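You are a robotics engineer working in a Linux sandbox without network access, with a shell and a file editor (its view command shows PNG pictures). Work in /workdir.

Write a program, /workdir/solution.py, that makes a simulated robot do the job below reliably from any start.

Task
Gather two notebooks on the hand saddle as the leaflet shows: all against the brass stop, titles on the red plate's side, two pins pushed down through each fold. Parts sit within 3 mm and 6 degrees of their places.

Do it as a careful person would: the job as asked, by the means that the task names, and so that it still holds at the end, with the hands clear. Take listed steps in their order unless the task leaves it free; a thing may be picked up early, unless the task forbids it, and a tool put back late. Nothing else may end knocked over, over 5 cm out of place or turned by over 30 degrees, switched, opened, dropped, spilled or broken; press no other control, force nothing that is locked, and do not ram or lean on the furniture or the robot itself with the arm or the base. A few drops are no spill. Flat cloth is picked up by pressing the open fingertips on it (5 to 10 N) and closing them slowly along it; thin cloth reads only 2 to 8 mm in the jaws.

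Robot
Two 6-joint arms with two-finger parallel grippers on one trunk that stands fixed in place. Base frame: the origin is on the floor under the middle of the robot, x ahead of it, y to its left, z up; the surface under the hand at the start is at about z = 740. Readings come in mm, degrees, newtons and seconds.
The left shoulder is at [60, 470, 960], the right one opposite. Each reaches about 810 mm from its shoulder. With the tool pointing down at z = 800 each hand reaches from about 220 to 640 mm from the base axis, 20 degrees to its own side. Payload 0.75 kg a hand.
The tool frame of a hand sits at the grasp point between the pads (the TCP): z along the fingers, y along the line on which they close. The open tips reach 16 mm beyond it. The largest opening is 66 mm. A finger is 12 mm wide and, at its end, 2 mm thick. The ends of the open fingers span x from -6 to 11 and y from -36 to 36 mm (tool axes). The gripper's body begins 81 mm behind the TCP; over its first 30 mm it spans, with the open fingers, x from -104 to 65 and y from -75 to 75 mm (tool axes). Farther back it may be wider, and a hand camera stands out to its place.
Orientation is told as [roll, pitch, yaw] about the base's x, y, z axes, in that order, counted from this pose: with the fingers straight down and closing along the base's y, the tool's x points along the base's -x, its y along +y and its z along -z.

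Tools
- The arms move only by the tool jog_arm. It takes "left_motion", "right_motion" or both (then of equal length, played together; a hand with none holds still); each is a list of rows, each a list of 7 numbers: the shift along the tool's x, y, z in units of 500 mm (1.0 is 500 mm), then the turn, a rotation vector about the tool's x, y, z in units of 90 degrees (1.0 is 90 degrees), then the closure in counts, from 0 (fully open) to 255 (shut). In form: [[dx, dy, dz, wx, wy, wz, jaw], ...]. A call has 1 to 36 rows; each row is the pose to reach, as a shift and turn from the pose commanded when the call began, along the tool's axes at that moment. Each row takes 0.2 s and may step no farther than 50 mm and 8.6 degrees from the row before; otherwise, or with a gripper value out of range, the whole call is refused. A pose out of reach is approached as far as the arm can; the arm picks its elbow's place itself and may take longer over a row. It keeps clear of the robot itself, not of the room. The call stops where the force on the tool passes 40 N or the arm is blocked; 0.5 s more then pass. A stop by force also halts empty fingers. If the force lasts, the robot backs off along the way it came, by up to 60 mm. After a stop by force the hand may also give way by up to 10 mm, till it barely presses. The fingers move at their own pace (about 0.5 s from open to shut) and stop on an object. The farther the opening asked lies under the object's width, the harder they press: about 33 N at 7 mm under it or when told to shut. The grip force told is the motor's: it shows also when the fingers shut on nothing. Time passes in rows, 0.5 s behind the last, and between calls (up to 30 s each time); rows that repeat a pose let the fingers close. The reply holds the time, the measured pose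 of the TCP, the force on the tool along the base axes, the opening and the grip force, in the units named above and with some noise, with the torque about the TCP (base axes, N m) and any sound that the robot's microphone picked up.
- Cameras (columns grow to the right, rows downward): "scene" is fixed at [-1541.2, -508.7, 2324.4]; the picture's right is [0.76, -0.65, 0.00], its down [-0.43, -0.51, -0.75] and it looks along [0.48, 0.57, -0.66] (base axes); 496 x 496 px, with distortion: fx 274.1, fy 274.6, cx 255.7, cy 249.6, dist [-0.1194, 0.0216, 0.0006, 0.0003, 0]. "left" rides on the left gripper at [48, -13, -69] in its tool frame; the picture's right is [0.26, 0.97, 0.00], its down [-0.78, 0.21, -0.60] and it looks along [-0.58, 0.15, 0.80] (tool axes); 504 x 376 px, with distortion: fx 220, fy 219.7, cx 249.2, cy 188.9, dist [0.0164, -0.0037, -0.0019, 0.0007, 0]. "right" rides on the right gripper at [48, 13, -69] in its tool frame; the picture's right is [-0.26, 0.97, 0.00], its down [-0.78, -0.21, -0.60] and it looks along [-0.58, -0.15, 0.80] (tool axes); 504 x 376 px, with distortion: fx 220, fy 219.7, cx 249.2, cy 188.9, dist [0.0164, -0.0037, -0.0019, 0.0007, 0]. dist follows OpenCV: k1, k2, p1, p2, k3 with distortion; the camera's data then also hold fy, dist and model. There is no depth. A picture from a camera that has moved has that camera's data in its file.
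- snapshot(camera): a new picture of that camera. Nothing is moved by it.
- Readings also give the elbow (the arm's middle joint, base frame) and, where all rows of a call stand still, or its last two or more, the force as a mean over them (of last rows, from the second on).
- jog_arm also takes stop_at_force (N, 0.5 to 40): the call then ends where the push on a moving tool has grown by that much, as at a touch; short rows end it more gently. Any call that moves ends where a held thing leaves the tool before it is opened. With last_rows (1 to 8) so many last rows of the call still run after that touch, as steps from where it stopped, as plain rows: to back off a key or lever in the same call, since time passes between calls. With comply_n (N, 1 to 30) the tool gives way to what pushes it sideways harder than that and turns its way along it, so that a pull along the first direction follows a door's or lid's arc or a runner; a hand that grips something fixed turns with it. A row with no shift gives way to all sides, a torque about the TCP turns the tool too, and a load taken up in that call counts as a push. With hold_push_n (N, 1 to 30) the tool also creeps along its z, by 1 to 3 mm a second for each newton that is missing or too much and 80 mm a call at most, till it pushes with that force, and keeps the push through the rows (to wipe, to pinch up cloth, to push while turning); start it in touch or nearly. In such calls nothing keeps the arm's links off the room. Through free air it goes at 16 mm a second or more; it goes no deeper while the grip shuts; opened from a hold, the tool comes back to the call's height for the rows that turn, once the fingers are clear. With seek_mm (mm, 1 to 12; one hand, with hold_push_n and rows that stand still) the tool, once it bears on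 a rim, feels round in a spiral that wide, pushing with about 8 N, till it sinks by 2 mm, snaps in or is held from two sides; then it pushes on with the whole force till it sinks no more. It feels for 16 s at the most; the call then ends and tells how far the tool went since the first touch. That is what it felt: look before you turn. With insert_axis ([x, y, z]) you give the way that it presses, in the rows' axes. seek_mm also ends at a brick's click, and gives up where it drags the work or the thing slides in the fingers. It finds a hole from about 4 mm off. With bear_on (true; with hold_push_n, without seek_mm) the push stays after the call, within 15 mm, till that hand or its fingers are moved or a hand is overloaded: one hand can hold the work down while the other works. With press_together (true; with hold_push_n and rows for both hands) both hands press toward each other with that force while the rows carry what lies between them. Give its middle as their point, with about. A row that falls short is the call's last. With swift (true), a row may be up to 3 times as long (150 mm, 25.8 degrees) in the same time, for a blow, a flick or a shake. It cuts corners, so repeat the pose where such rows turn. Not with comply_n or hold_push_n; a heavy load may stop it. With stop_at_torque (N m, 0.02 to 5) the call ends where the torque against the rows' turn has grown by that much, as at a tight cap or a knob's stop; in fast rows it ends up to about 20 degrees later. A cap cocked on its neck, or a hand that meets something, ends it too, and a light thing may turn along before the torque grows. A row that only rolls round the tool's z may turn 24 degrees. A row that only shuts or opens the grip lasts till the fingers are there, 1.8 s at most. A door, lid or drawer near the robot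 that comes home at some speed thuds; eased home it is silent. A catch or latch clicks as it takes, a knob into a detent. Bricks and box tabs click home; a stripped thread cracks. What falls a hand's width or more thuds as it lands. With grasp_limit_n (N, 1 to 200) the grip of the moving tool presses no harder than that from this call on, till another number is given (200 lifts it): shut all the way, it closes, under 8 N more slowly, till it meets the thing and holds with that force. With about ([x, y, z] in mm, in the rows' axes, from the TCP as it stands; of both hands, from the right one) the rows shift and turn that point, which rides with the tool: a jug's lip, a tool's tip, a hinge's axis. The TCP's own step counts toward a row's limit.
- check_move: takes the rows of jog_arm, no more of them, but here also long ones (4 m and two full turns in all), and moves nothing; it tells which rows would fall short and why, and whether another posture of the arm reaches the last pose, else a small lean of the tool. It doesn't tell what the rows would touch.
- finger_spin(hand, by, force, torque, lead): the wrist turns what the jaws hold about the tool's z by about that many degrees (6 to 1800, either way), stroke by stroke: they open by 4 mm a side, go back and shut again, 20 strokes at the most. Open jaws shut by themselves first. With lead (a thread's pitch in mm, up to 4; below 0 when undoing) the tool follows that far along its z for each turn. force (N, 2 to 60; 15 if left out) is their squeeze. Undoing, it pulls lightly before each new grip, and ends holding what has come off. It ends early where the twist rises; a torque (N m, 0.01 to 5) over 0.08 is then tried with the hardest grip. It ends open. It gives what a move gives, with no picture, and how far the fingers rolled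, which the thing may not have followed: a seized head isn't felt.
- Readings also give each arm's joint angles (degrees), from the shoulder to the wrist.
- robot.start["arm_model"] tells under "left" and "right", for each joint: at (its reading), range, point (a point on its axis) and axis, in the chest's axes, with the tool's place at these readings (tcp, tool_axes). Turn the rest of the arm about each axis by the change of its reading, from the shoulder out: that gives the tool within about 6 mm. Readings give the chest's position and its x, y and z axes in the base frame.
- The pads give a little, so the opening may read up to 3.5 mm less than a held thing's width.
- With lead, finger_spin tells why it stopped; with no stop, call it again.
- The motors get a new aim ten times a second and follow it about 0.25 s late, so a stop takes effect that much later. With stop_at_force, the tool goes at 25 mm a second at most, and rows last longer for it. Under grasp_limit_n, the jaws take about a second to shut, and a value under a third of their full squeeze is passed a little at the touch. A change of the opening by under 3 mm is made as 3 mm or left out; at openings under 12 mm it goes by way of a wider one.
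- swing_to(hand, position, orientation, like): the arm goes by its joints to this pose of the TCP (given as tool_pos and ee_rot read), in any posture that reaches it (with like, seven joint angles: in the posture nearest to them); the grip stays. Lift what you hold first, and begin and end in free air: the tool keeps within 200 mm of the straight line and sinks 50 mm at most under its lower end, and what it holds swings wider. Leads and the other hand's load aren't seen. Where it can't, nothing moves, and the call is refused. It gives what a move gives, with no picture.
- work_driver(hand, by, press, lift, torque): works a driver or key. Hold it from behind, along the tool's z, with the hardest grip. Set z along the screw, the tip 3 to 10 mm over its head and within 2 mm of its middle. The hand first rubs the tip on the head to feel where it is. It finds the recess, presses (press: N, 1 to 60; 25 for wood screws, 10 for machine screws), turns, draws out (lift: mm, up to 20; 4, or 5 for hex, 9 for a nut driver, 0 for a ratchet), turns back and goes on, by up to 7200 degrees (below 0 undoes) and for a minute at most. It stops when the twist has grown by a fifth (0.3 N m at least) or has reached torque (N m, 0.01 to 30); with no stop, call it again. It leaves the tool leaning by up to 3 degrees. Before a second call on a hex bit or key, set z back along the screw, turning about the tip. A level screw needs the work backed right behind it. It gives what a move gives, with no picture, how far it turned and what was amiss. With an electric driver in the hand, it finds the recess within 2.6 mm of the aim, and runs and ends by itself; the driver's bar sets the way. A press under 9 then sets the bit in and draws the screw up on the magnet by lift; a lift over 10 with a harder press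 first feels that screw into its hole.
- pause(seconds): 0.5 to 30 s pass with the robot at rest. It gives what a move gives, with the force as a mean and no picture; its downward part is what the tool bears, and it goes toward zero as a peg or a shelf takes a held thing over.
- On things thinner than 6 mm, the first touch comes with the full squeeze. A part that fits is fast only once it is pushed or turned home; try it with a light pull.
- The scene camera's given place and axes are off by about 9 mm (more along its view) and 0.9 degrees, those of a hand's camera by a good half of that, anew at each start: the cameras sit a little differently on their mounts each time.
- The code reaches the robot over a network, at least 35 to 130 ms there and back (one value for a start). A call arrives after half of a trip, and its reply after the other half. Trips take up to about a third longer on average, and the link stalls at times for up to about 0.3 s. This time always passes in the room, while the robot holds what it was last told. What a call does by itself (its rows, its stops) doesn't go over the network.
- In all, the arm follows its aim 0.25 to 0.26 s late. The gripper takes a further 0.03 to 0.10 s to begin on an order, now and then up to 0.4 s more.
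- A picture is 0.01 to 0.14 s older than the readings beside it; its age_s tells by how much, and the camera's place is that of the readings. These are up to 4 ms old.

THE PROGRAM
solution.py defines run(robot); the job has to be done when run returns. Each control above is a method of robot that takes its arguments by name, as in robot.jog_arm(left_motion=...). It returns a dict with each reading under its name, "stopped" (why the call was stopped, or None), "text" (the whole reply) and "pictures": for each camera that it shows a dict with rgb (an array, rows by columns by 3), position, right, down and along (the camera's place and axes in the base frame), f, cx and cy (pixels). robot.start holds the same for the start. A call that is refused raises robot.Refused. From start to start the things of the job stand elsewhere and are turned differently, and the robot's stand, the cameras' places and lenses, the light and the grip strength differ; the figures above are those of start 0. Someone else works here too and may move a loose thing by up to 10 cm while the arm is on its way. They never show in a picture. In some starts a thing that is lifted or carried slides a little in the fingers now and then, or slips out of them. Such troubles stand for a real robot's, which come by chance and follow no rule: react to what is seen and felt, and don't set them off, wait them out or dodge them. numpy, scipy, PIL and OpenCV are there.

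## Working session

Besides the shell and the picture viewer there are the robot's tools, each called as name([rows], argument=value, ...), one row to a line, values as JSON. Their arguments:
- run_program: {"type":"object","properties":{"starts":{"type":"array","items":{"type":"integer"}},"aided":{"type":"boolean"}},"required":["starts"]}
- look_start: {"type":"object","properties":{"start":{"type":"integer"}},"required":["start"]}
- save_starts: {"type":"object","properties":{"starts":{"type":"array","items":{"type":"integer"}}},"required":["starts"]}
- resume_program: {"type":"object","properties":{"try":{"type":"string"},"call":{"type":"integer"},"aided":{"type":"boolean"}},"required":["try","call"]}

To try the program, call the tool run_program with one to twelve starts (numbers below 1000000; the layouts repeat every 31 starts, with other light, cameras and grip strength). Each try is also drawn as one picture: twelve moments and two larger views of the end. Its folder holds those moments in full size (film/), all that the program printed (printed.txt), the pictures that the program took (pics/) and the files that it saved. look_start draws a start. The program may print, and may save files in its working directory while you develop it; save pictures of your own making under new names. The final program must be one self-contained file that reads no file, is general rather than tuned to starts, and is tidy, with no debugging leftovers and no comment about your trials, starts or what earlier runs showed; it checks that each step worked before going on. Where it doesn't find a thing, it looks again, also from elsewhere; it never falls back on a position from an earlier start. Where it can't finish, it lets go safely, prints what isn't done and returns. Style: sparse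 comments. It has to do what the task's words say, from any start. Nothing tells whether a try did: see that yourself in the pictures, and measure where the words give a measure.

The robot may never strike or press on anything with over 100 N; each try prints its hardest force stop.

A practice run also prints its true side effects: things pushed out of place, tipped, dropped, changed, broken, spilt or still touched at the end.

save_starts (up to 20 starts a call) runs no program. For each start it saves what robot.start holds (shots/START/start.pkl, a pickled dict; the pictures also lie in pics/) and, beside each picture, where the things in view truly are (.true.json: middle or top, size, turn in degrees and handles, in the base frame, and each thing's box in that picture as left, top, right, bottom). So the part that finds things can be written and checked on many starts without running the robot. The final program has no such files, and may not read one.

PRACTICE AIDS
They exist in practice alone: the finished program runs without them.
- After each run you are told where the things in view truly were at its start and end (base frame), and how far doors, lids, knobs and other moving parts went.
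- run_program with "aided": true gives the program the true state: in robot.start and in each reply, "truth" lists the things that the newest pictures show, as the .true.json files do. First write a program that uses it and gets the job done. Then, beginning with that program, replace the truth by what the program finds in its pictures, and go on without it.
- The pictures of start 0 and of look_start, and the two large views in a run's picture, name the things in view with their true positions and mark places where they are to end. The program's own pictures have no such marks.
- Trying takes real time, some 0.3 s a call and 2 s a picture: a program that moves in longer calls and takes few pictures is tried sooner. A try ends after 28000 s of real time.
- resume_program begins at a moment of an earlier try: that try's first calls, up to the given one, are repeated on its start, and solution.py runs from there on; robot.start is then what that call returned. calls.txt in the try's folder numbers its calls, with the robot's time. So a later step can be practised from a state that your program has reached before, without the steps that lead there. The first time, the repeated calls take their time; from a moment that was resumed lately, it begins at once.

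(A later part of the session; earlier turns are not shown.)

```bash
cd /workdir && cat src/c_motion.py
```

```text
# ---------------------------------------------------------------- moving

def box_points(corners):
    low, high = corners.min(0), corners.max(0)
    points = grid(*[np.linspace(a, b, int(np.ceil((b - a) / 24)) + 1) for a, b in zip(low, high)])
    return points[((points == low) | (points == high)).any(1)]


BODY = np.concatenate([box_points(box) for box in BODY_BOXES])
HAND_HULLS = [hull(box) for box in BODY_BOXES] + [hull(np.concatenate(finger_hulls(36)))]
FOREARM_HULL = hull(grid((-45, 45), (-45, 45), (-40, FOREARM)))
ASTRAY = np.array([9, 9, 9, 35, 35, 35])
PIN_AXIS = grid([0], [0], np.linspace(-PIN_LENGTH, 0, 5))
FOLD_RIM = np.concatenate([leaf_points(np.linspace(-70, 70, 8), (0, 43, 86)), leaf_points((-70, 70), (21, 65))])


def finger_points(opening, count=9):
    pieces = finger_hulls(opening)
    blades = [piece[:4] + t * (piece[4:] - piece[:4]) for piece in pieces[::2] for t in np.linspace(0, 1, count)]
    return np.concatenate(blades + pieces[1::2])


def arm_points(hand, tool):
    """Points along the forearm's underside."""
    _, elbow, wrist, _ = links(hand, joints(hand, tool))
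    return np.linspace(elbow[:3, 3], wrist[:3, 3], 8) - (0, 0, 40)


def arm_solids(hand, tool):
    return [(tool, h) for h in HAND_HULLS] + [(links(hand, joints(hand, tool))[1], FOREARM_HULL)]


class Obstacles:
    def __init__(self, solids):
        planes = [np.c_[h[:, :3] @ m[:3, :3].T, h[:, 3] - h[:, :3] @ m[:3, :3].T @ m[:3, 3]] for m, h in solids]
        self.starts = np.cumsum([0] + [len(p) for p in planes[:-1]])
        self.planes = np.concatenate(planes)

    def each(self, points):
        return np.maximum.reduceat(points @ self.planes[:, :3].T + self.planes[:, 3], self.starts, 1)

    def distance(self, points):
        """Least distance to any of the solids; those far from the points' middle are passed over."""
        middle = points.mean(0)
        rough = self.each(middle[None])[0]
        near = np.flatnonzero(rough < rough.min() + np.linalg.norm(points - middle, axis=1).max())
        ends = np.r_[self.starts[1:], len(self.planes)]
        return min((self.planes[a:b, :3] @ points.T + self.planes[a:b, 3:]).max(0).min()
                   for a, b in zip(self.starts[near], ends[near]))


def drawn_in(hand, path):
    """The poses, shifted toward the shoulder as far as the arm's reach and its wrist demand."""
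    path = np.array(path)
    for _ in range(60):
        far = (stretch(hand, path) > REACH + 2.5) | (joints(hand, path)[:, 4] > JOINT_HIGH[4] - 3)
        far[[0, -1]] = False
        if not far.any():
            break
        path[far, :3, 3] -= 3 * unit(wrist_offset(hand, path[far]) * (1, 1, 0))
    return path


def arc(hand, start, goal, bulge, long_way):
    """Poses on a bowed arc about the shoulder, with the tool turning about the vertical."""
    centre = shoulder(hand) * (1, 1, 0)
    a, b = (np.array([np.hypot(*p[:2]), np.arctan2(p[1], p[0]), p[2]]) for p in (start[:3, 3] - centre, goal[:3, 3] - centre))
    change = goal[:3, :3] @ start[:3, :3].T
    yaw = np.degrees(np.arctan2(change[1, 0] - change[0, 1], change[0, 0] + change[1, 1]))
    yaw -= np.copysign(360, yaw) * long_way
    rest = Rotation.from_matrix(turn(2, -yaw)[:3, :3] @ change).as_rotvec()
    length = np.linalg.norm(goal[:3, 3] - start[:3, 3]) + 2 * abs(bulge)
    t = np.linspace(0, 1, int(max(length / 15, abs(yaw) / 5, np.linalg.norm(rest) * 15)) + 2)[:, None]
    radius, angle, z = (a + t * (b - a) + np.sin(np.pi * t) * (bulge, 0, 0)).T
    path = np.tile(np.eye(4), (len(t), 1, 1))
    path[:, :3, :3] = (Rotation.from_euler("z", t * yaw, degrees=True) * Rotation.from_rotvec(t * rest)).as_matrix() @ start[:3, :3]
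    path[:, :3, 3] = centre + np.c_[radius * np.cos(angle), radius * np.sin(angle), z]
    return list(path)


def by_joints(hand, start, goal):
    ends = joints(hand, drawn_in(hand, [start, start, goal, goal])[1:3])
    return [forward(hand, q) for q in np.linspace(*ends, int(np.abs(ends[1] - ends[0]).max() / 3) + 2)]


def passage(hand, start, goal, points, obstacles):
    """Poses that lead up, over and down to the goal, as low and as straight as is safe."""
    def room(m):
        return obstacles.distance(np.r_[apply(m, points), arm_points(hand, m)])

    goal = within_reach(hand, goal)
    least, lowest = np.minimum([room(start) - 2, room(goal) - 2], 8), max(min(start[2, 3], goal[2, 3]), 820)
    ways = [(rise / 40 + extra, lowest + rise, shape) for rise in np.arange(0, max(1101 - lowest, 1), 20)
            for extra, shape in ((0, (0, 0)), (1, (-50, 0)), (1.5, (45, 0)), (2, (-110, 0)), (3, (0, 1)), (4, (-70, 1)), (12, None))]
    best = (np.inf, None)
    for cost, height, shape in sorted(ways, key=lambda way: way[0]):
        if cost >= best[0]:
            break
        ends = [raised(m, max(height - m[2, 3], 0)) for m in (start, goal)]
        over = arc(hand, *ends, *shape) if shape else by_joints(hand, *ends)
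        legs = line(start, ends[0])[:-1], over, line(ends[1], goal)[1:]
        path = drawn_in(hand, sum(legs, []))
        q = joints(hand, path)
        cost += 40 * (np.abs(np.diff(q, axis=0)).max() > 25 or ((q < JOINT_LOW) | (q > JOINT_HIGH))[1:-1].any())
        wanted = np.repeat((least[0], 22, least[1]), [len(leg) for leg in legs])
        for k in np.argsort(np.arange(len(path)) % 5, kind="stable"):
            if cost < best[0]:
                cost += (max(wanted[k] - room(path[k]), 0) / 9) ** 2
        best = min(best, (cost, path), key=lambda way: way[0])
    note("passage", round(best[0], 1), best[1][:, 2, 3].max().round(), len(best[1])) if best[0] > 6 else 0
    return list(best[1])


def line(start, goal):
    step = untwist(inv(start) @ goal)
    count = int(max(np.linalg.norm(step[3:]) / 8, np.linalg.norm(step[:3]) / 3)) + 2
    return [blend(start, goal, t) for t in np.linspace(0, 1, count)]


def raised(m, height):
    return shift(z=height) @ m


class Arm:
    """One arm. Its joints rest within a band of friction round their command, so commands lead by that much."""

    SAG = np.array([0, 0.16, 0.14, 0, 0.3, 0])
    BAND, BAND_LOAD = np.array([0.19, 0.1, 0.18, 0.18, 0.3, 0.18]), np.array([0, 0.11, 0.035, 0, 0, 0])

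    def __init__(self, robot, scene, hand):
        self.robot, self.scene, self.hand = robot, scene, hand
        self.nominal_mount = inv(read_pose(robot.start, hand)) @ camera_pose(robot.start["pictures"][hand])
        self.command, self.bias, self.jaw, self.held, self.width = None, np.zeros(6), 0, None, 0.0
        self.read(robot.start)

    def read(self, reply):
        self.reply = reply
        for hand in HANDS:
            self.scene.readings[hand] = joints(hand, read_pose(reply, hand))
            self.scene.openings[hand] = reply[hand + "_opening"]
        return reply

    @property
    def q(self):
        return self.scene.readings[self.hand]

    @property
    def tool(self):
        return self.scene.tool(self.hand)

    @property
    def opening(self):
        return self.scene.openings[self.hand]

    @property
    def holds(self):
        return self.jaw == 255 and self.opening >= self.width / 2 - 0.3

    @property
    def force(self):
        return np.array(self.reply[self.hand + "_wrist_force"])

    def friction(self, q):
        """Middle and half width of the band in which reading minus command lies."""
        load = gravity_load(self.hand, q)
        return self.SAG * load + self.bias, self.BAND + self.BAND_LOAD * np.abs(load)

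    def snap(self):
        picture = self.robot.snapshot(camera=self.hand)["pictures"][self.hand]
        self.scene.readings[self.hand] = joints(self.hand, camera_pose(picture) @ inv(self.nominal_mount))
        view = View(self.hand, picture, dict(self.scene.readings), dict(self.scene.openings))
        if self.hand in self.scene.mounts:
            view.mask_fingers(self.scene.mounts[self.hand])
        return view

    def swing(self, m):
        angles = Rotation.from_matrix((m @ inv(DOWN))[:3, :3]).as_euler("xyz", degrees=True)
        q = joints(self.hand, m)
        self.read(self.robot.swing_to(hand=self.hand, position=m[:3, 3].tolist(), orientation=angles.tolist(),
                                      like=np.insert(q, 2, 0).tolist()))
        self.command = q

    def settle(self):
        """Puts the command to where the arm is, so that it is known again and presses on nothing."""
        self.command = self.q - self.friction(self.q)[0]
        with suppress(self.robot.Refused):
            self.swing(forward(self.hand, self.command))

    def play(self, commands, **options):
        """Sends joint commands as rows; tells whether they all ran."""
        poses = [forward(self.hand, self.command)]
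        for m in (forward(self.hand, q) for q in commands):
            last, step = poses[-1], untwist(inv(poses[-1]) @ m)
            count = int(max(np.linalg.norm(step[:3]) / 8, np.linalg.norm(step[3:]) / 46)) + 1
            poses += [blend(last, m, (k + 1) / count) for k in range(count)]
        for first in range(0, len(poses) - 1, 36):
            part = poses[first:first + 37]
            steps = [untwist(inv(part[0]) @ m) for m in part[1:]]
            rows = [(s[3:] / 500).tolist() + (s[:3] / 90).tolist() + [self.jaw] for s in steps]
            self.read(self.robot.jog_arm(**{self.hand + "_motion": rows}, **options))
            stopped = self.reply["stopped"] or ""
            astray = np.abs(untwist(inv(forward(self.hand, self.q)) @ part[-1]) / ASTRAY).max() > 1
            if stopped or astray:
                note("ASTRAY", self.q, commands[-1]) if not stopped else 0
                self.width = np.inf if "left the tool" in stopped else self.width
                self.settle()
                return False
        self.command = commands[-1]
        return True

    def follow(self, path, speed=1.0, free=True, **options):
        """Moves through true tool poses; speed 1 is about 130 mm or 33 degrees a second."""
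        track = np.array([self.q] + [self.scene.joints_for(self.hand, within_reach(self.hand, m)) for m in path[1:]])
        steps = [untwist(inv(a) @ b) for a, b in zip(path, path[1:])]
        run = np.r_[0, np.cumsum([max(np.linalg.norm(s[3:]) / 26, np.linalg.norm(s[:3]) / 6.5) + 1e-6 for s in steps])]
        count = int(run[-1] / speed) + 2
        ease = np.linspace(0, 1, count + 1)
        ease -= np.sin(2 * np.pi * ease) / (2 * np.pi) * min(0.6, 3 / count)
        track = np.array([np.interp(ease * run[-1], run, column) for column in track.T]).T
        way, mark, commands = np.zeros(6), self.q.copy(), []
        middle, band = self.friction(self.q)
        lead = np.clip((self.command - self.q + middle) / band, -1, 1)
        for q in track[1:]:
            moved = np.abs(q - mark) > 0.06
            way[moved] = lead[moved] = np.sign(q - mark)[moved]
            mark[moved] = q[moved]
            middle, band = self.friction(q)
            commands.append(q - middle + band * lead)
        before = self.q
        if not self.play(commands + commands[-1:], **options):
            return False
        if free and stretch(self.hand, path[-1]) < 590:
            self.bias += np.where((np.abs(self.q - before) > 1) & (way != 0), 0.25 * (self.q - track[-1]), 0)
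        return True

    def go(self, goal, speed=1.0, **options):
        return self.follow(line(self.tool, goal), speed, **options)

    def step(self, change, urge):
        """Turns the joints by small angles and leaves the command in the middle of their friction."""
        target = self.q + change
        middle, band = self.friction(target)
        done = self.play([target - middle + (band + urge) * np.sign(change)] * 3 + [target - middle])
        self.bias += done * ((np.arange(6) != 1) | (change != 0)) * 0.2 * np.clip(self.q - target, -0.4, 0.4)
        return done

    def trim(self, goal, point=TIP, tolerance=(1.0, 1.0, 2.5), tries=4, axes=np.eye(3)):
        """Small joint steps that bring a point of the tool to its goal, within a tolerance along each of the axes."""
        scale = np.r_[1.6 / np.array(tolerance), np.full(3, 0.6)]

        def error(m):
            return scale * np.r_[axes @ apply(m, point),
                                 Rotation.from_matrix(m[:3, :3] @ goal[:3, :3].T).as_rotvec(degrees=True)]

        urge = np.zeros(6)
        for _ in range(tries):
            tool, before = self.tool, self.q
            miss = axes @ (apply(goal, point) - apply(tool, point))
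            if np.linalg.norm(miss[:2] / tolerance[:2]) < 1 and abs(miss[2]) < tolerance[2]:
                break
            jac = np.array([error(self.scene.tool(self.hand, self.q + d * 0.01)) - error(tool) for d in np.eye(6)]).T * 100
            wanted, used = error(goal) - error(tool), np.array([1, abs(miss[2]) > max(3.3, tolerance[2]), 1, 1, 1, 1], float)
            for _ in range(2):
                change = used * np.linalg.solve((jac * used).T @ (jac * used) + np.eye(6), (jac * used).T @ wanted)
                used *= np.abs(change) > 0.04
            if not self.step(change * used, urge):
                break
            stuck = (self.q - before)[1] * np.sign(change[1]) < 0.4 * abs(change[1])
            urge[1] = (urge[1] + 0.15) * (stuck and used[1])

    def sink_axes(self, place):
        """Rows of axes at a place; turning the shoulder alone moves a point there along the third."""
        out = unit(place - shoulder(self.hand))
        across = unit(np.cross((0, 0, 1), out))
        return np.array([out, across, np.cross(out, across)])

    def sink(self, depth):
        """Lowers the tool by the shoulder alone, the steadiest way to go straight down at the shoulder's height."""
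        lever = np.linalg.norm((self.tool[:3, 3] - shoulder(self.hand))[:2])
        middle, band = self.friction(self.q)
        command = self.q - middle
        command[1] += band[1] + np.degrees(depth / lever)
        return self.play([command] * 2)

    def open_to(self, opening):
        """Sets the opening for the next move."""
        self.jaw = int(round(255 * (1 - opening / OPEN)))

    def grip(self, opening, force=None):
        self.open_to(opening)
        self.play([self.command] * (7 if force else 3), **({"grasp_limit_n": force} if force else {}))

    def points(self):
        """The hand and what it holds, in the tool's frame."""
        parts = [BODY, finger_points(self.opening)]
        if self.held:
            parts.append(apply(self.held.local, PIN_AXIS if self.held.kind == "pin" else FOLD_RIM))
        return np.concatenate(parts)

    def travel(self, goal, speed=1.0):
        other = HANDS[self.hand == "left"]
        obstacles = Obstacles(self.scene.solids([self.held]) + arm_solids(other, self.scene.tool(other)))
        expect(self.follow(passage(self.hand, self.tool, goal, self.points(), obstacles), speed),
               f"the {self.hand} arm was stopped on its way")
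```

```bash
cd /workdir && cat src/a_geom.py
```

```text
"""Gathers two notebooks on the hand saddle and pins them through their folds.

Lengths are in mm and angles in degrees. The hand cameras fit edge models of the
things; one filter keeps their poses together with the errors of both arms.
"""
import copy
import itertools
from collections import namedtuple
from contextlib import suppress

import cv2
import numpy as np
from scipy.ndimage import gaussian_filter1d
from scipy.optimize import least_squares, linear_sum_assignment
from scipy.spatial import ConvexHull
from scipy.spatial.transform import Rotation

HANDS = ("left", "right")
SIDE = {"left": 1, "right": -1}
TABLE_Z, BOARD_Z = 740.0, 752.0
UPPER_ARM, FOREARM, HAND_LENGTH = np.array([59.55, 0, 300]), 300.0, 199.75
TIP = np.array([3.2, 0, 16])
OPEN = 66.0
REACH = 598.0
JOINT_LOW, JOINT_HIGH = np.array([-175, -104, 2, -175, 0, -175]), np.array([175, 70, 178, 175, 126, 175])

FOLDS = ("section", "cover")
FOLD_LENGTH, FOLD_HEIGHT, FOLD_HOLE = 140.0, 86.0, 35.0
RIDGE_Z, STOP_HALF = 122.4, 4.0
PIN_LENGTH, PIN_HEAD, SHAFT_RADIUS, BLOCK_Z = 60.0, 16.0, 1.2, 774.0
SLOPE = np.tan(np.radians(20))


class Trouble(Exception):
    """A step did not work and may be tried again."""


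class Impasse(Exception):
    """The job cannot go on."""


def expect(condition, trouble):
    if not condition:
        raise Trouble(trouble)


# ---------------------------------------------------------------- geometry

def pose(rot=np.eye(3), pos=(0, 0, 0)):
    m = np.eye(4)
    m[:3, :3], m[:3, 3] = rot, pos
    return m


def shift(x=0.0, y=0.0, z=0.0):
    return pose(pos=(x, y, z))


def turn(axis, angle):
    c, s = np.cos(np.radians(angle)), np.sin(np.radians(angle))
    i, j = (axis + 1) % 3, (axis + 2) % 3
    m = np.eye(4)
    m[i, i], m[i, j], m[j, i], m[j, j] = c, -s, s, c
    return m


def twist(v):
    return pose(Rotation.from_rotvec(v[:3], degrees=True).as_matrix(), v[3:])


def untwist(m):
    return np.r_[Rotation.from_matrix(m[:3, :3]).as_rotvec(degrees=True), m[:3, 3]]


def inv(m):
    return pose(m[:3, :3].T, -m[:3, :3].T @ m[:3, 3])


def apply(m, points):
    return np.asarray(points, float) @ m[:3, :3].T + m[:3, 3]


def blend(a, b, t):
    step = untwist(inv(a) @ b)
    return a @ twist(step * t)


def unit(v):
    return v / np.maximum(np.linalg.norm(v, axis=-1, keepdims=True), 1e-9)


def heading(m):
    return np.degrees(np.arctan2(m[1, 0], m[0, 0]))


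def standing(x, y, yaw, z=BOARD_Z):
    return shift(x, y, z) @ turn(2, yaw)


def grid(*axes):
    return np.stack(np.meshgrid(*axes, indexing="ij"), -1).reshape(-1, len(axes)).astype(float)


DOWN = turn(1, 180)


def pointing(pos, yaw, lean=0.0):
    """Tool pose, fingers down; a positive lean takes the wrist to the camera's side."""
    return shift(*pos) @ turn(2, yaw) @ DOWN @ turn(1, -lean)


def shoulder(hand):
    return np.array([60.0, 470.0 * SIDE[hand], 960.0])


def links(hand, q):
    s = -SIDE[hand]
    upper = shift(*shoulder(hand)) @ turn(2, s * q[0]) @ turn(1, q[1])
    elbow = upper @ shift(*UPPER_ARM) @ turn(1, q[2])
    wrist = elbow @ shift(z=FOREARM) @ turn(2, s * q[3]) @ turn(1, q[4])
    return upper, elbow, wrist, wrist @ turn(2, s * q[5]) @ shift(z=HAND_LENGTH)


def forward(hand, q):
    return links(hand, q)[3]


def wrist_offset(hand, m):
    return m[..., :3, 3] - HAND_LENGTH * m[..., :3, 2] - shoulder(hand)


def stretch(hand, m):
    return np.linalg.norm(wrist_offset(hand, m), axis=-1)


def joints(hand, m):
    """Joint angles, elbow up, for one tool pose or a stack of them."""
    s, w = -SIDE[hand], wrist_offset(hand, m)
    upper, crank = np.linalg.norm(UPPER_ARM), np.arctan2(UPPER_ARM[0], UPPER_ARM[2])
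    bend = np.arccos(np.clip(((w * w).sum(-1) - upper ** 2 - FOREARM ** 2) / (2 * upper * FOREARM), -1, 1))
    lift = (np.arctan2(np.hypot(w[..., 0], w[..., 1]), w[..., 2])
            - np.arctan2(FOREARM * np.sin(bend), upper + FOREARM * np.cos(bend)))
    pan = np.arctan2(w[..., 1], w[..., 0])
    r = np.swapaxes(Rotation.from_euler("ZY", np.stack([pan, lift + bend], -1)).as_matrix(), -1, -2) @ m[..., :3, :3]
    return np.degrees(np.stack([s * pan, lift - crank, bend + crank, s * np.arctan2(r[..., 1, 2], r[..., 0, 2]),
                                np.arccos(np.clip(r[..., 2, 2], -1, 1)), s * np.arctan2(r[..., 2, 1], -r[..., 2, 0])], -1))


def within_reach(hand, m, limit=REACH + 2):
    """The pose, leant about its TCP toward the shoulder as far as is needed to reach it."""
    for _ in range(8):
        excess = stretch(hand, m) - limit
        if excess < 0.05:
            break
        axis = np.cross(m[:3, 2], unit(wrist_offset(hand, m)))
        angle = min(excess / HAND_LENGTH / max(np.linalg.norm(axis), 0.2), 0.3)
        m = pose(Rotation.from_rotvec(unit(axis) * angle).as_matrix() @ m[:3, :3], m[:3, 3])
    return m


def gravity_load(hand, q):
    """Rough weight torque (N m) on each joint."""
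    upper, elbow, wrist, tool = links(hand, q)
    masses = [(8.0, upper[:3, 3] / 2 + elbow[:3, 3] / 2), (7.4, elbow[:3, 3] * 0.45 + wrist[:3, 3] * 0.55),
              (7.4, tool[:3, 3] - 120 * tool[:3, 2])]
    load = np.zeros(6)
    for k, (j, link) in enumerate(((1, upper), (2, elbow), (4, wrist))):
        arm = sum(weight * (at - link[:3, 3]) for weight, at in masses[k:])
        load[j] = (arm[0] * link[1, 1] - arm[1] * link[0, 1]) / 1000
    return load


def read_pose(reply, hand):
    rot = Rotation.from_euler("xyz", reply[hand + "_ee_rot"], degrees=True).as_matrix()
    return pose(rot, reply[hand + "_tool_pos"]) @ DOWN


def camera_pose(picture):
    u, _, vt = np.linalg.svd(np.array([picture["right"], picture["down"], picture["along"]], float).T)
    return pose(u @ vt, picture["position"])


def climb(score, mean, spread, rounds=8, count=600):
    """Cross-entropy search for the arguments with the highest score."""
    rng = np.random.default_rng(0)
    mean, spread = np.array(mean, float), np.array(spread, float)
    best, top, floor = mean, -np.inf, spread * 0.03
    for _ in range(rounds):
        tries = mean + rng.normal(size=(count, len(mean))) * spread
        tries[0] = best
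        scores = score(tries)
        order = np.argsort(-scores)
        best, top = tries[order[0]], scores[order[0]]
        elite = tries[order[:max(8, count // 30)]]
        mean, spread = elite[:len(elite) // 2].mean(0), 0.8 * elite.std(0) + 0.15 * spread + floor
    return best, top


# ---------------------------------------------------------------- shapes

class Shape:
    """Edges with the normals of their two faces, the triangles that hide things, and convex hulls."""

    def __init__(self, *prisms):
        self.edges, self.face_a, self.face_b, self.crease, self.triangles = (
            np.concatenate(part) for part in zip(*prisms))
        self.hulls = [hull(part[0].reshape(-1, 3)) for part in prisms]


def hull(points):
    """Rows of normal and offset, so that the largest product with a point is about its distance."""
    normals = np.unique(np.r_[ConvexHull(points).equations[:, :3], np.eye(3), -np.eye(3)].round(5), axis=0)
    return np.c_[normals, -(points @ normals.T).max(0)]


def prism(profile, x0, x1, place=np.eye(4), creases=(True, True), caps=True):
    a = np.array(profile, float)
    b, n = np.roll(a, -1, 0), len(a)
    normal = unit(np.c_[np.zeros(n), (b - a)[:, 1], -(b - a)[:, 0]]) @ place[:3, :3].T
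    along = np.tile(place[:3, 0], (n, 1))
    a0, a1, b0, b1 = (apply(place, np.c_[np.full(n, x), p]) for p in (a, b) for x in (x0, x1))
    edges = np.concatenate([np.stack(pair, 1) for pair in ((a0, a1), (a0, b0), (a1, b1))])
    triangles = [np.stack((a0, a1, b1), 1), np.stack((a0, b1, b0), 1)]
    if caps:
        triangles += [np.array([(p[0], p[i], p[i + 1]) for i in range(1, n - 1)]) for p in (a0, a1)]
    return (edges, np.r_[normal, normal, normal], np.r_[np.roll(normal, 1, 0), -along, along],
            np.repeat(creases, (n, 2 * n)), np.concatenate(triangles))


def mirrored(half):
    return list(half) + [(-y, z) for y, z in half[::-1] if y]


def fold_shape(foot, card):
    outline = mirrored([(foot - card * 0.94, 0), (foot, card * 0.34), (1.41, 85.0), (0.83, 85.75), (0, FOLD_HEIGHT)])
    return Shape(prism(outline + [(0, 84.4)], -FOLD_LENGTH / 2, FOLD_LENGTH / 2, creases=(False, False), caps=False))


def ring(radius, count=16):
    angles = np.arange(count) * 2 * np.pi / count
    return np.c_[np.cos(angles), np.sin(angles)] * radius


SHAPES = {
    "board": Shape(prism(mirrored([(160, -12), (160, 0)]), -420, 420)),
    "saddle": Shape(prism(mirrored([(54.6, 0), (54.6, 12.6)]), -164.4, 164.4),
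                    prism(mirrored([(40.7, 12.6), (1.3, RIDGE_Z)]), -154.8, 154.8),
                    prism(mirrored([(52.5, 12.6), (7.1, 144)]), -3.7, 3.7)),
    "section": fold_shape(32.4, 1.2),
    "cover": fold_shape(32.0, 0.9),
    "pin": Shape(prism(ring(6.4), -PIN_HEAD + 0.15, -0.15, turn(1, -90), creases=(False, False))),
}
TABLE = np.array([(0, 0, 1, -TABLE_Z)])
LEAFLET = hull(np.r_[grid((-300, 300), (220, 520), [-12]), grid((-300, 300), (365, 520), [280])])
AROUND_BOARD = [LEAFLET, hull(grid((-900, -585), (-20, 520), (-12, 280))), np.array([(-1, 0, 0, 640)])]
ROBOT = [hull(grid((-300, 180), (-650, 650), (740, 840)))] + [hull(grid((0, 130), (400 * s, 540 * s), (840, 1000))) for s in (1, -1)]
PIN_BLOCK = hull(grid((-12, 12), (-12, 12), (-PIN_LENGTH, -38)))


def hidden(eye, points, triangles):
    rays, a = points - eye, triangles[:, 0]
    e1, e2, s = triangles[:, 1] - a, triangles[:, 2] - a, eye - a
    det = -rays @ np.cross(e1, e2).T
    det[np.abs(det) < 1e-9] = 1e-9
    q = np.cross(s, e1)
    u, v, t = rays @ np.cross(e2, s).T / det, rays @ q.T / det, (e2 * q).sum(1) / det
    ahead = (1 - t) * np.linalg.norm(rays, axis=1)[:, None] > 1.0
    return ((u >= 0) & (v >= 0) & (u + v <= 1) & (t > 0) & ahead).any(1)


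def finger_hulls(opening):
    """Convex pieces of both fingers, in the tool's frame."""
    blade = [(-1.7, 0, 16), (8.1, 0, 16), (8.1, 2.5, 16), (-1.7, 2.5, 16),
             (-24, 5.8, -45), (20.5, 5.8, -45), (20.5, 28.5, -45), (-24, 28.5, -45)]
    root = [(-19, 4.5, -30), (17.5, 4.5, -30), (17.5, 22, -30), (10, 38, -42), (0, 45, -52),
            (-30, 6, -70), (22, 6, -70), (20, 52, -70), (-30, 52, -70)]
    return [(np.array(piece, float) + (0, opening / 2 - 0.2, 0)) * (1, s, 1) for s in (1, -1) for piece in (blade, root)]


BODY_BOXES = [grid(*spans) for spans in (((-32, 32), (-75, 75), (-111, -72)), ((-104, 65), (-32, 32), (-125, -81)),
                                         ((34, 66), (-32, 32), (-81, -58)), ((-42, 42), (-42, 42), (-235, -125)))]


def finger_outline(opening):
    """Points on the outline of both fingertips, their tangents and a point inside the finger."""
    y = opening / 2 - 0.2
    lines = [((-1.7, y, 16), (-14.65, y + 3.5, -19), 12), ((-1.7, y, 16), (8.1, y, 16), 5),
             ((8.1, y + 2.33, 16), (13.1, y + 13.1, -9), 12)]
    rows = []
    for s in (1, -1):
        for a, b, count in lines:
            a, b = np.multiply(a, (1, s, 1)), np.multiply(b, (1, s, 1))
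            rows += [(a + t * (b - a), unit(b - a), (3, s * (y + 2), 2)) for t in np.linspace(0.15, 0.85, count)]
    return [np.array(column, float) for column in zip(*rows)]
```

```bash
cd /workdir && sed -n 1,340p src/b_vision.py
```

```text
# ---------------------------------------------------------------- pictures

GATED = {"red": 0.1, "white": 0.45, "yellow": 0.45, "blue": 0.45, "teal": 0.55, "purple": 0.45}
Marks = namedtuple("Marks", "owner points tangents share shaft colour")


def ramp(value, low, high):
    return np.clip((value - low) / (high - low), 0, 1)


class View:
    """An undistorted picture of a hand camera with the readings that belong to it."""

    def __init__(self, hand, picture, readings, openings):
        self.hand, self.readings, self.openings = hand, readings, openings
        self.f, self.centre = picture["f"], np.array([picture["cx"], picture["cy"]])
        rgb = np.asarray(picture["rgb"], np.float32)
        self.size = np.array(rgb.shape[1::-1])
        lens = np.array([[self.f, 0, picture["cx"]], [0, picture.get("fy", self.f), picture["cy"]], [0, 0, 1]])
        ideal = lens.copy()
        ideal[1, 1] = self.f
        maps = cv2.initUndistortRectifyMap(lens, np.array(picture.get("dist", np.zeros(5)), float), None, ideal,
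                                           rgb.shape[1::-1], cv2.CV_32FC1)
        self.image = np.clip(cv2.remap(rgb, *maps, cv2.INTER_CUBIC, borderMode=cv2.BORDER_REPLICATE), 0, 255)
        self.clear = np.zeros(rgb.shape[:2], np.uint8)
        self.clear[(maps[0] > 3) & (maps[0] < self.size[0] - 4) & (maps[1] > 3) & (maps[1] < self.size[1] - 4)] = 1
        self.clear[[0, -1]] = self.clear[:, [0, -1]] = 0
        soft = cv2.GaussianBlur(self.image, (0, 0), 1.0) + 8
        self.tone = 100 * np.log(np.dstack([soft[..., 0] / soft[..., 1], soft[..., 2] / soft[..., 1], soft.max(2)]))
        self.camera, self.wood, self.maps = None, None, {}

    def project(self, points, camera=None):
        camera = self.camera if camera is None else camera
        p = (points - camera[:3, 3]) @ camera[:3, :3]
        depth = p[..., 2:]
        return np.where(depth > 5, self.f * p[..., :2] / np.maximum(depth, 5) + self.centre, -1e4)

    def at(self, image, pixels):
        p = np.clip(pixels + 0.5, 0, self.size - 1).astype(int)
        return image[p[..., 1], p[..., 0]]

    def blank(self, pieces, margin):
        """Marks as hidden what convex pieces, given in the camera's frame, cover."""
        mask = np.zeros_like(self.clear)
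        for p in (piece for piece in pieces if piece[:, 2].max() > 20):
            pixels = self.f * p[:, :2] / np.maximum(p[:, 2:], 4) + self.centre
            cv2.fillConvexPoly(mask, cv2.convexHull(np.round(pixels).astype(np.int32)), 1)
        self.clear[cv2.dilate(mask, cv2.getStructuringElement(cv2.MORPH_ELLIPSE, (margin, margin))) > 0] = 0

    def mask_fingers(self, mount):
        self.blank([apply(inv(mount), piece) for piece in finger_hulls(self.openings[self.hand])], 9)

    def colour(self, name):
        """How well each pixel suits a colour (0 to 1), judged against the board's wood."""
        if name not in self.maps:
            self.maps[name] = self.rate(name).astype(np.float32)
        return self.maps[name]

    def rate(self, name):
        if isinstance(name, tuple):
            return np.max([self.colour(one) for one in name], 0)
        if name == "edge":
            soft = cv2.GaussianBlur(self.image, (0, 0), 1.0)
            slope = np.sqrt(sum(cv2.Sobel(soft, cv2.CV_32F, *d) ** 2 for d in ((1, 0), (0, 1))).sum(2)) / 8
            return cv2.GaussianBlur(ramp(slope, 3, 14), (0, 0), 1.0)
        if name == "line":
            soft = cv2.GaussianBlur(self.image, (0, 0), 0.8)
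            return ramp(np.linalg.norm(soft - cv2.medianBlur(self.image.astype(np.uint8), 13), axis=2), 6, 36)
        red, blue, light = np.moveaxis(self.tone - self.wood, -1, 0)
        return {
            "white": lambda: ramp(blue, 7, 13) * ramp(-blue, -33, -27) * ramp(red, -22, -16) * ramp(-red, -4, 0)
            * ramp(light, -55, -35),
            "yellow": lambda: ramp(-blue, 12, 22) * ramp(red, -16, -9) * ramp(light, -70, -45),
            "blue": lambda: ramp(blue, 21, 29) * ramp(-red, 14, 21) * ramp(red, -55, -43) * ramp(light, -70, -45),
            "teal": lambda: ramp(blue, 6, 13) * ramp(-red, 8, 26) * (1 - self.colour("blue") * ramp(light, -35, -20)),
            "purple": lambda: ramp(red, 3, 16) * ramp(blue, 2, 12) * (1 - self.colour("red")),
            "red": lambda: ramp(red, 30, 55) * ramp(red - blue, 25, 45),
            "label": lambda: ramp(blue, 5, 11) * ramp(red, -24, -17) * ramp(-red, -7, -1),
            "plate": lambda: ramp(red, 6, 14) * ramp(blue, -2, 5),
            "brass": lambda: ramp(-blue, 8, 22) * ramp(red, -2, 5),
            "steel": lambda: ramp(-light, 8, 20) * ramp(light, -85, -65) * ramp(red, -22, -15) * ramp(-red, -14, -7)
            * ramp(blue, -16, -8) * ramp(-blue, -28, -20),
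        }[name]()

    def profile(self, image, pixels, normals, offsets, width=3.0):
        along = np.c_[normals[:, 1], -normals[:, 0]]
        rows = pixels[:, None] + offsets[None, :, None] * normals[:, None]
        strips = [(rows + k * along[:, None]).astype(np.float32) for k in np.linspace(-width, width, 5)]
        return np.mean([cv2.remap(image, s[..., 0], s[..., 1], cv2.INTER_CUBIC, borderMode=cv2.BORDER_REPLICATE)
                        for s in strips], 0)

    def contrast(self, pixels, normals, reach, marks=None):
        """Edge strength along each normal, and how well the colours on both sides suit the mark."""
        offsets = np.arange(-np.ceil(reach) - 6, np.ceil(reach) + 6.1, 0.5)
        slope = 2 * gaussian_filter1d(self.profile(self.image, pixels, normals, offsets), 1.2, 1, 1, mode="nearest")
        g = np.linalg.norm(slope, axis=2)
        gate = np.ones_like(g)
        if marks is None:
            return offsets, g, gate
        for k in np.flatnonzero(marks.shaft):
            half = int(np.clip(round(2 * SHAFT_RADIUS * self.f / np.linalg.norm(marks.points[k] - self.camera[:3, 3])), 3, 8))
            g[k] = 1.5 * np.sqrt(np.maximum(-(np.roll(slope[k], half, 0) * np.roll(slope[k], -half, 0)).sum(1), 0))
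        for colour, floor in GATED.items():
            rows = (marks.colour == colour) & ~marks.shaft
            if rows.any():
                shown = self.profile(self.colour(colour), pixels[rows], normals[rows], offsets)
                gate[rows] = floor + (1 - floor) * ramp(np.abs(np.roll(shown, 5, 1) - np.roll(shown, -5, 1)), 0.1, 0.6)
        return offsets, g, gate

    def find_edges(self, pixels, normals, reach, marks=None):
        """Offset (px) along each normal to the likeliest edge, and a weight for it."""
        reach = np.broadcast_to(reach, len(pixels))[:, None]
        offsets, g, gate = self.contrast(pixels, normals, reach.max(), marks)
        mid, near = g[:, 1:-1], offsets[1:-1]
        peaks = (mid > g[:, :-2]) & (mid >= g[:, 2:]) & (mid > 3) & (np.abs(near) <= reach + 0.5)
        merit = peaks * np.minimum(mid, 25) * gate[:, 1:-1] * np.exp(-0.5 * (near / (0.6 * reach)) ** 2)
        i, k = merit.argmax(1) + 1, np.arange(len(pixels))
        a, b, c = g[k, i - 1], g[k, i], g[k, i + 1]
        found = merit.max(1) > 0
        offset = offsets[i] + 0.25 * (a - c) / np.minimum(a - 2 * b + c, -1e-6)
        return np.where(found, offset, 0), found * np.minimum(b / 12, 1) * gate[k, i]

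    def normals(self, points, tangents, camera=None):
        step = unit(self.project(points + 0.3 * tangents, camera) - self.project(points, camera))
        return np.c_[-step[:, 1], step[:, 0]]


def fit_mount(views, given):
    """The camera's pose in the tool's frame, from the outline of the open fingers."""
    view = View.__new__(View)
    view.__dict__.update(views[0].__dict__, image=np.max([v.image for v in views], 0))
    points, tangents, inner = finger_outline(OPEN)
    normals = view.normals(points, tangents, given)
    normals *= np.sign(((view.project(points, given) - view.project(inner, given)) * normals).sum(1))[:, None]
    light = cv2.GaussianBlur(np.clip(view.image.max(2), 50, 110), (0, 0), 1.5)

    def score(tries):
        pixels = view.project(points - tries[:, None], given)
        return (view.at(light, pixels + 3 * normals) - view.at(light, pixels - 3 * normals)).mean(1)

    def mount(x):
        return pose(twist(x)[:3, :3] @ given[:3, :3], given[:3, 3] + x[3:])

    x = np.r_[0, 0, 0, climb(score, np.zeros(3), np.full(3, 9.0), 8, 3000)[0]]
    prior = np.array([6, 6, 6, 1e-3, 1e-3, 1e-3])
    for reach in (5, 3, 2, 2):
        pixels = view.project(points, mount(x))
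        offset, weight = view.find_edges(pixels, normals, reach)
        jac = np.array([((view.project(points, mount(x + d * 0.01)) - pixels) * normals).sum(1) * 100
                        for d in np.eye(6)]).T
        step = np.zeros(6)
        for _ in range(5):
            w = 4 * weight / (1 + ((offset - jac @ step) / (0.2 * reach)) ** 2)
            step = np.linalg.solve(jac.T @ (jac * w[:, None]) + np.diag(prior), jac.T @ (w * offset) - prior * x)
        x += step
    return mount(x)


# ---------------------------------------------------------------- the scene

class Thing:
    def __init__(self, kind, colour, local, parent, index):
        self.kind, self.colour, self.local, self.parent, self.index = kind, colour, local, parent, index
        self.shape = SHAPES[kind]
        self.tracked, self.facing, self.score, self.origin = kind != "pin", 0.0, 0.0, local
        self.support, self.samples, self.shaft_seen = 0.0, 0, 0
        self.block, self.stray = None, False

    def __repr__(self):
        return f"{self.colour} {self.kind}"


class Scene:
    """Kalman filter over the errors of both arms and the poses of all things."""

    # joint zeros, sag under load, the shoulder's place, the tool's place, and a rest that changes with the posture
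    ARM_SPREAD = np.r_[1.5, 1, 1, 2.5, 1.5, 2.5, 0.15, 0.3, 0.4, 0.3, 0.3, 0.3, 3, 3, 3, 0.3, 0.3, 0.3, 0.8, 0.8, 0.8,
                       0.15, 0.15, 0.15, 0.7, 0.7, 0.7]

    def __init__(self, stock):
        n = len(self.ARM_SPREAD)
        self.index = {hand: np.arange(n) + k * n for k, hand in enumerate(HANDS)}
        self.things = [Thing(kind, colour, shift(x=-3000), None, 2 * n + 6 * k + np.arange(6))
                       for k, (kind, colour) in enumerate(stock)]
        self.readings, self.openings, self.seen_at, self.mounts, self.wood = {}, {}, {}, {}, {}
        self.reset()

    def reset(self):
        self.errors = {hand: np.zeros(len(self.ARM_SPREAD)) for hand in HANDS}
        self.cov = np.diag(np.r_[self.ARM_SPREAD, self.ARM_SPREAD, np.zeros(6 * len(self.things))] ** 2)

    def put(self, thing, local, spread, parent=None):
        thing.local, thing.parent = local, parent
        self.cov[thing.index] = self.cov[:, thing.index] = 0
        self.loosen(thing, spread)

    def turn_round(self, thing):
        flip = np.array([-1, -1, 1, -1, -1, 1])
        thing.local, thing.facing = thing.local @ turn(2, 180), -thing.facing
        self.cov[thing.index] *= flip[:, None]
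        self.cov[:, thing.index] *= flip

    def loosen(self, thing, spread):
        """Adds doubt about a thing's turn and shift; a held thing turns about the fingertips."""
        lever = np.eye(6)
        if thing.parent in HANDS:
            lever[3:, :3] = np.radians(np.cross(apply(inv(thing.local), TIP), np.eye(3))).T
        self.cov[np.ix_(thing.index, thing.index)] += (lever * np.square(spread)) @ lever.T

    def tool(self, hand, q=None, errors=None):
        q = self.readings[hand] if q is None else q
        e = self.errors[hand] if errors is None else errors
        true = q + e[:6]
        true[[1, 2, 4]] += e[6:9] * gravity_load(hand, q)[[1, 2, 4]]
        base = shift(*shoulder(hand))
        return base @ twist(e[9:15]) @ inv(base) @ forward(hand, true) @ twist(e[15:21] + e[21:27])

    def tool_jacobian(self, hand):
        back, e = inv(self.tool(hand)), self.errors[hand]
        return np.array([untwist(back @ self.tool(hand, errors=e + d * 0.01)) * 100 for d in np.eye(len(e))]).T

    def joints_for(self, hand, goal):
        """The readings at which the tool truly has this pose."""
        aim = goal
        for _ in range(4):
            aim = aim @ inv(self.tool(hand, joints(hand, aim))) @ goal
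        return joints(hand, aim)

    def frame(self, of):
        if of is None:
            return np.eye(4)
        return self.tool(of) if of in HANDS else self.frame(of.parent) @ of.local

    def aim(self, view):
        self.readings.update(view.readings)
        view.camera = self.tool(view.hand) @ self.mounts[view.hand]

    def nudge(self, x):
        for hand in HANDS:
            self.errors[hand] = self.errors[hand] + x[self.index[hand]]
        for thing in self.things:
            thing.local = thing.local @ twist(x[thing.index])

    def triangles(self, without=()):
        return np.concatenate([apply(self.frame(t), t.shape.triangles) for t in self.things if t not in without])

    def mask_hand(self, view, hand):
        """Blanks what the other hand covers in a view."""
        self.aim(view)
        tool = self.tool(hand)
        view.blank([apply(inv(view.camera) @ tool, piece) for piece in finger_hulls(self.openings[hand]) + BODY_BOXES], 5)

    def masked(self, view, things):
        """A copy of a view in which these things are blanked."""
        view = copy.copy(view)
        view.clear = view.clear.copy()
        view.blank([apply(inv(view.camera) @ self.frame(t), t.shape.edges.reshape(-1, 3)) for t in things], 5)
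        return view

    def solids(self, without=()):
        """Poses and convex hulls of all that the hands must keep clear of."""
        things = [t for t in self.things if t not in without]
        return ([(self.frame(t), h) for t in things for h in t.shape.hulls]
                + [(t.block, PIN_BLOCK) for t in self.things if t.block is not None]
                + [(self.frame(self.things[0]), h) for h in AROUND_BOARD] + [(np.eye(4), h) for h in ROBOT + [TABLE]])

    def visible(self, view, points, without=()):
        ok = view.at(view.clear, view.project(points)) > 0
        ok[ok] = ~hidden(view.camera[:3, 3], points[ok], self.triangles(without))
        return ok

    def outline(self, view, things):
        """Evenly spaced visible marks on the things' edges and along the pins' shafts."""
        parts = [np.zeros((0, 9))]
        for number, thing in enumerate(things):
            shape, frame, pin = thing.shape, self.frame(thing), thing.kind == "pin"
            sight = apply(inv(frame), view.camera[:3, 3]) - shape.edges.mean(1)
            a, b = (sight * shape.face_a).sum(1) > 0, (sight * shape.face_b).sum(1) > 0
            edges = [(edge, False) for edge in shape.edges[(a != b) | (a & b & shape.crease)]]
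            if pin:
                standing_in_block = thing.parent is None and frame[2, 2] > 0.9
                edges.append(([(0, 0, -PIN_HEAD - 1), (0, 0, -34 if standing_in_block else 3 - PIN_LENGTH)], True))
            for edge, shaft in edges:
                start, end = apply(frame, edge)
                length = np.linalg.norm(end - start)
                if length < (1 if pin else 5):
                    continue
                line = np.linspace(start, end, int(length / 4) + 3)
                pixels = view.project(line)
                inside = ((pixels > -20) & (pixels < view.size + 20)).all(1)
                if inside.sum() < 2:
                    continue
                run = np.r_[0, np.cumsum(np.linalg.norm(np.diff(pixels[inside], axis=0), axis=1))]
                count = max(int((run[-1] - 4) / (4 if pin else 7)), int(pin))
                if count < 1:
                    continue
                spots = 2 + (np.arange(count) + 0.5) * (run[-1] - 4) / count
                points = np.array([np.interp(spots, run, c) for c in line[inside].T]).T
                parts.append(np.c_[points, np.tile(np.r_[(end - start) / length, number, 1 / (1 + count / 12), shaft], (count, 1))])
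        rows = np.concatenate(parts)
        rows = rows[self.visible(view, rows[:, :3])]
        owner = rows[:, 6].astype(int)
        return Marks(owner, rows[:, :3], rows[:, 3:6], rows[:, 7], rows[:, 8] > 0, np.array([t.colour for t in things])[owner])

    def jacobian(self, view, things, owner, points, normals, arms):
        """Change of each point's picture along its normal with every unknown."""
        p = apply(inv(view.camera), points)
        slope = np.c_[normals, -(normals * p[:, :2]).sum(1) / p[:, 2]] * view.f / p[:, 2:] @ view.camera[:3, :3].T
        jac = np.zeros((len(points), len(self.cov)))

        def add(of, rows, sign):
            m = self.frame(of)
            block = sign * np.c_[np.radians(np.cross(points[rows] - m[:3, 3], slope[rows])) @ m[:3, :3],
                                 slope[rows] @ m[:3, :3]]
            if of in HANDS:
                jac[np.ix_(rows, self.index[of])] += block @ arms[of]
            else:
                jac[np.ix_(rows, of.index)] += block

        add(view.hand, np.arange(len(points)), -1)
        for number, of in enumerate(things):
            while of is not None:
                add(of, np.flatnonzero(owner == number), 1)
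                of = None if of in HANDS else of.parent
        return jac, p[:, 2]

    def coarse_step(self, view, pixels, normals, jac, marks):
        """Draws from the present uncertainty till the model lies on strong edges."""
        values, vectors = np.linalg.eigh(self.cov)
        root = vectors * np.sqrt(np.maximum(values, 0))
        u, s, vt = np.linalg.svd(jac @ root, full_matrices=False)
        k = int(np.clip((s > 0.4 * np.sqrt(len(pixels))).sum(), 1, 14))
        offsets, g, gate = view.contrast(pixels, normals, 30, marks)
        g = gaussian_filter1d(np.minimum(g, 12) * gate, 2.2, 1) * marks.share[:, None]
        rows = np.arange(len(pixels))

        def score(tries):
            columns = np.round(2 * (tries @ (u[:, :k] * s[:k]).T - offsets[0])).astype(int)
            return g[rows, np.clip(columns, 0, len(offsets) - 1)].sum(1) - 4 * (tries ** 2).sum(1)
```

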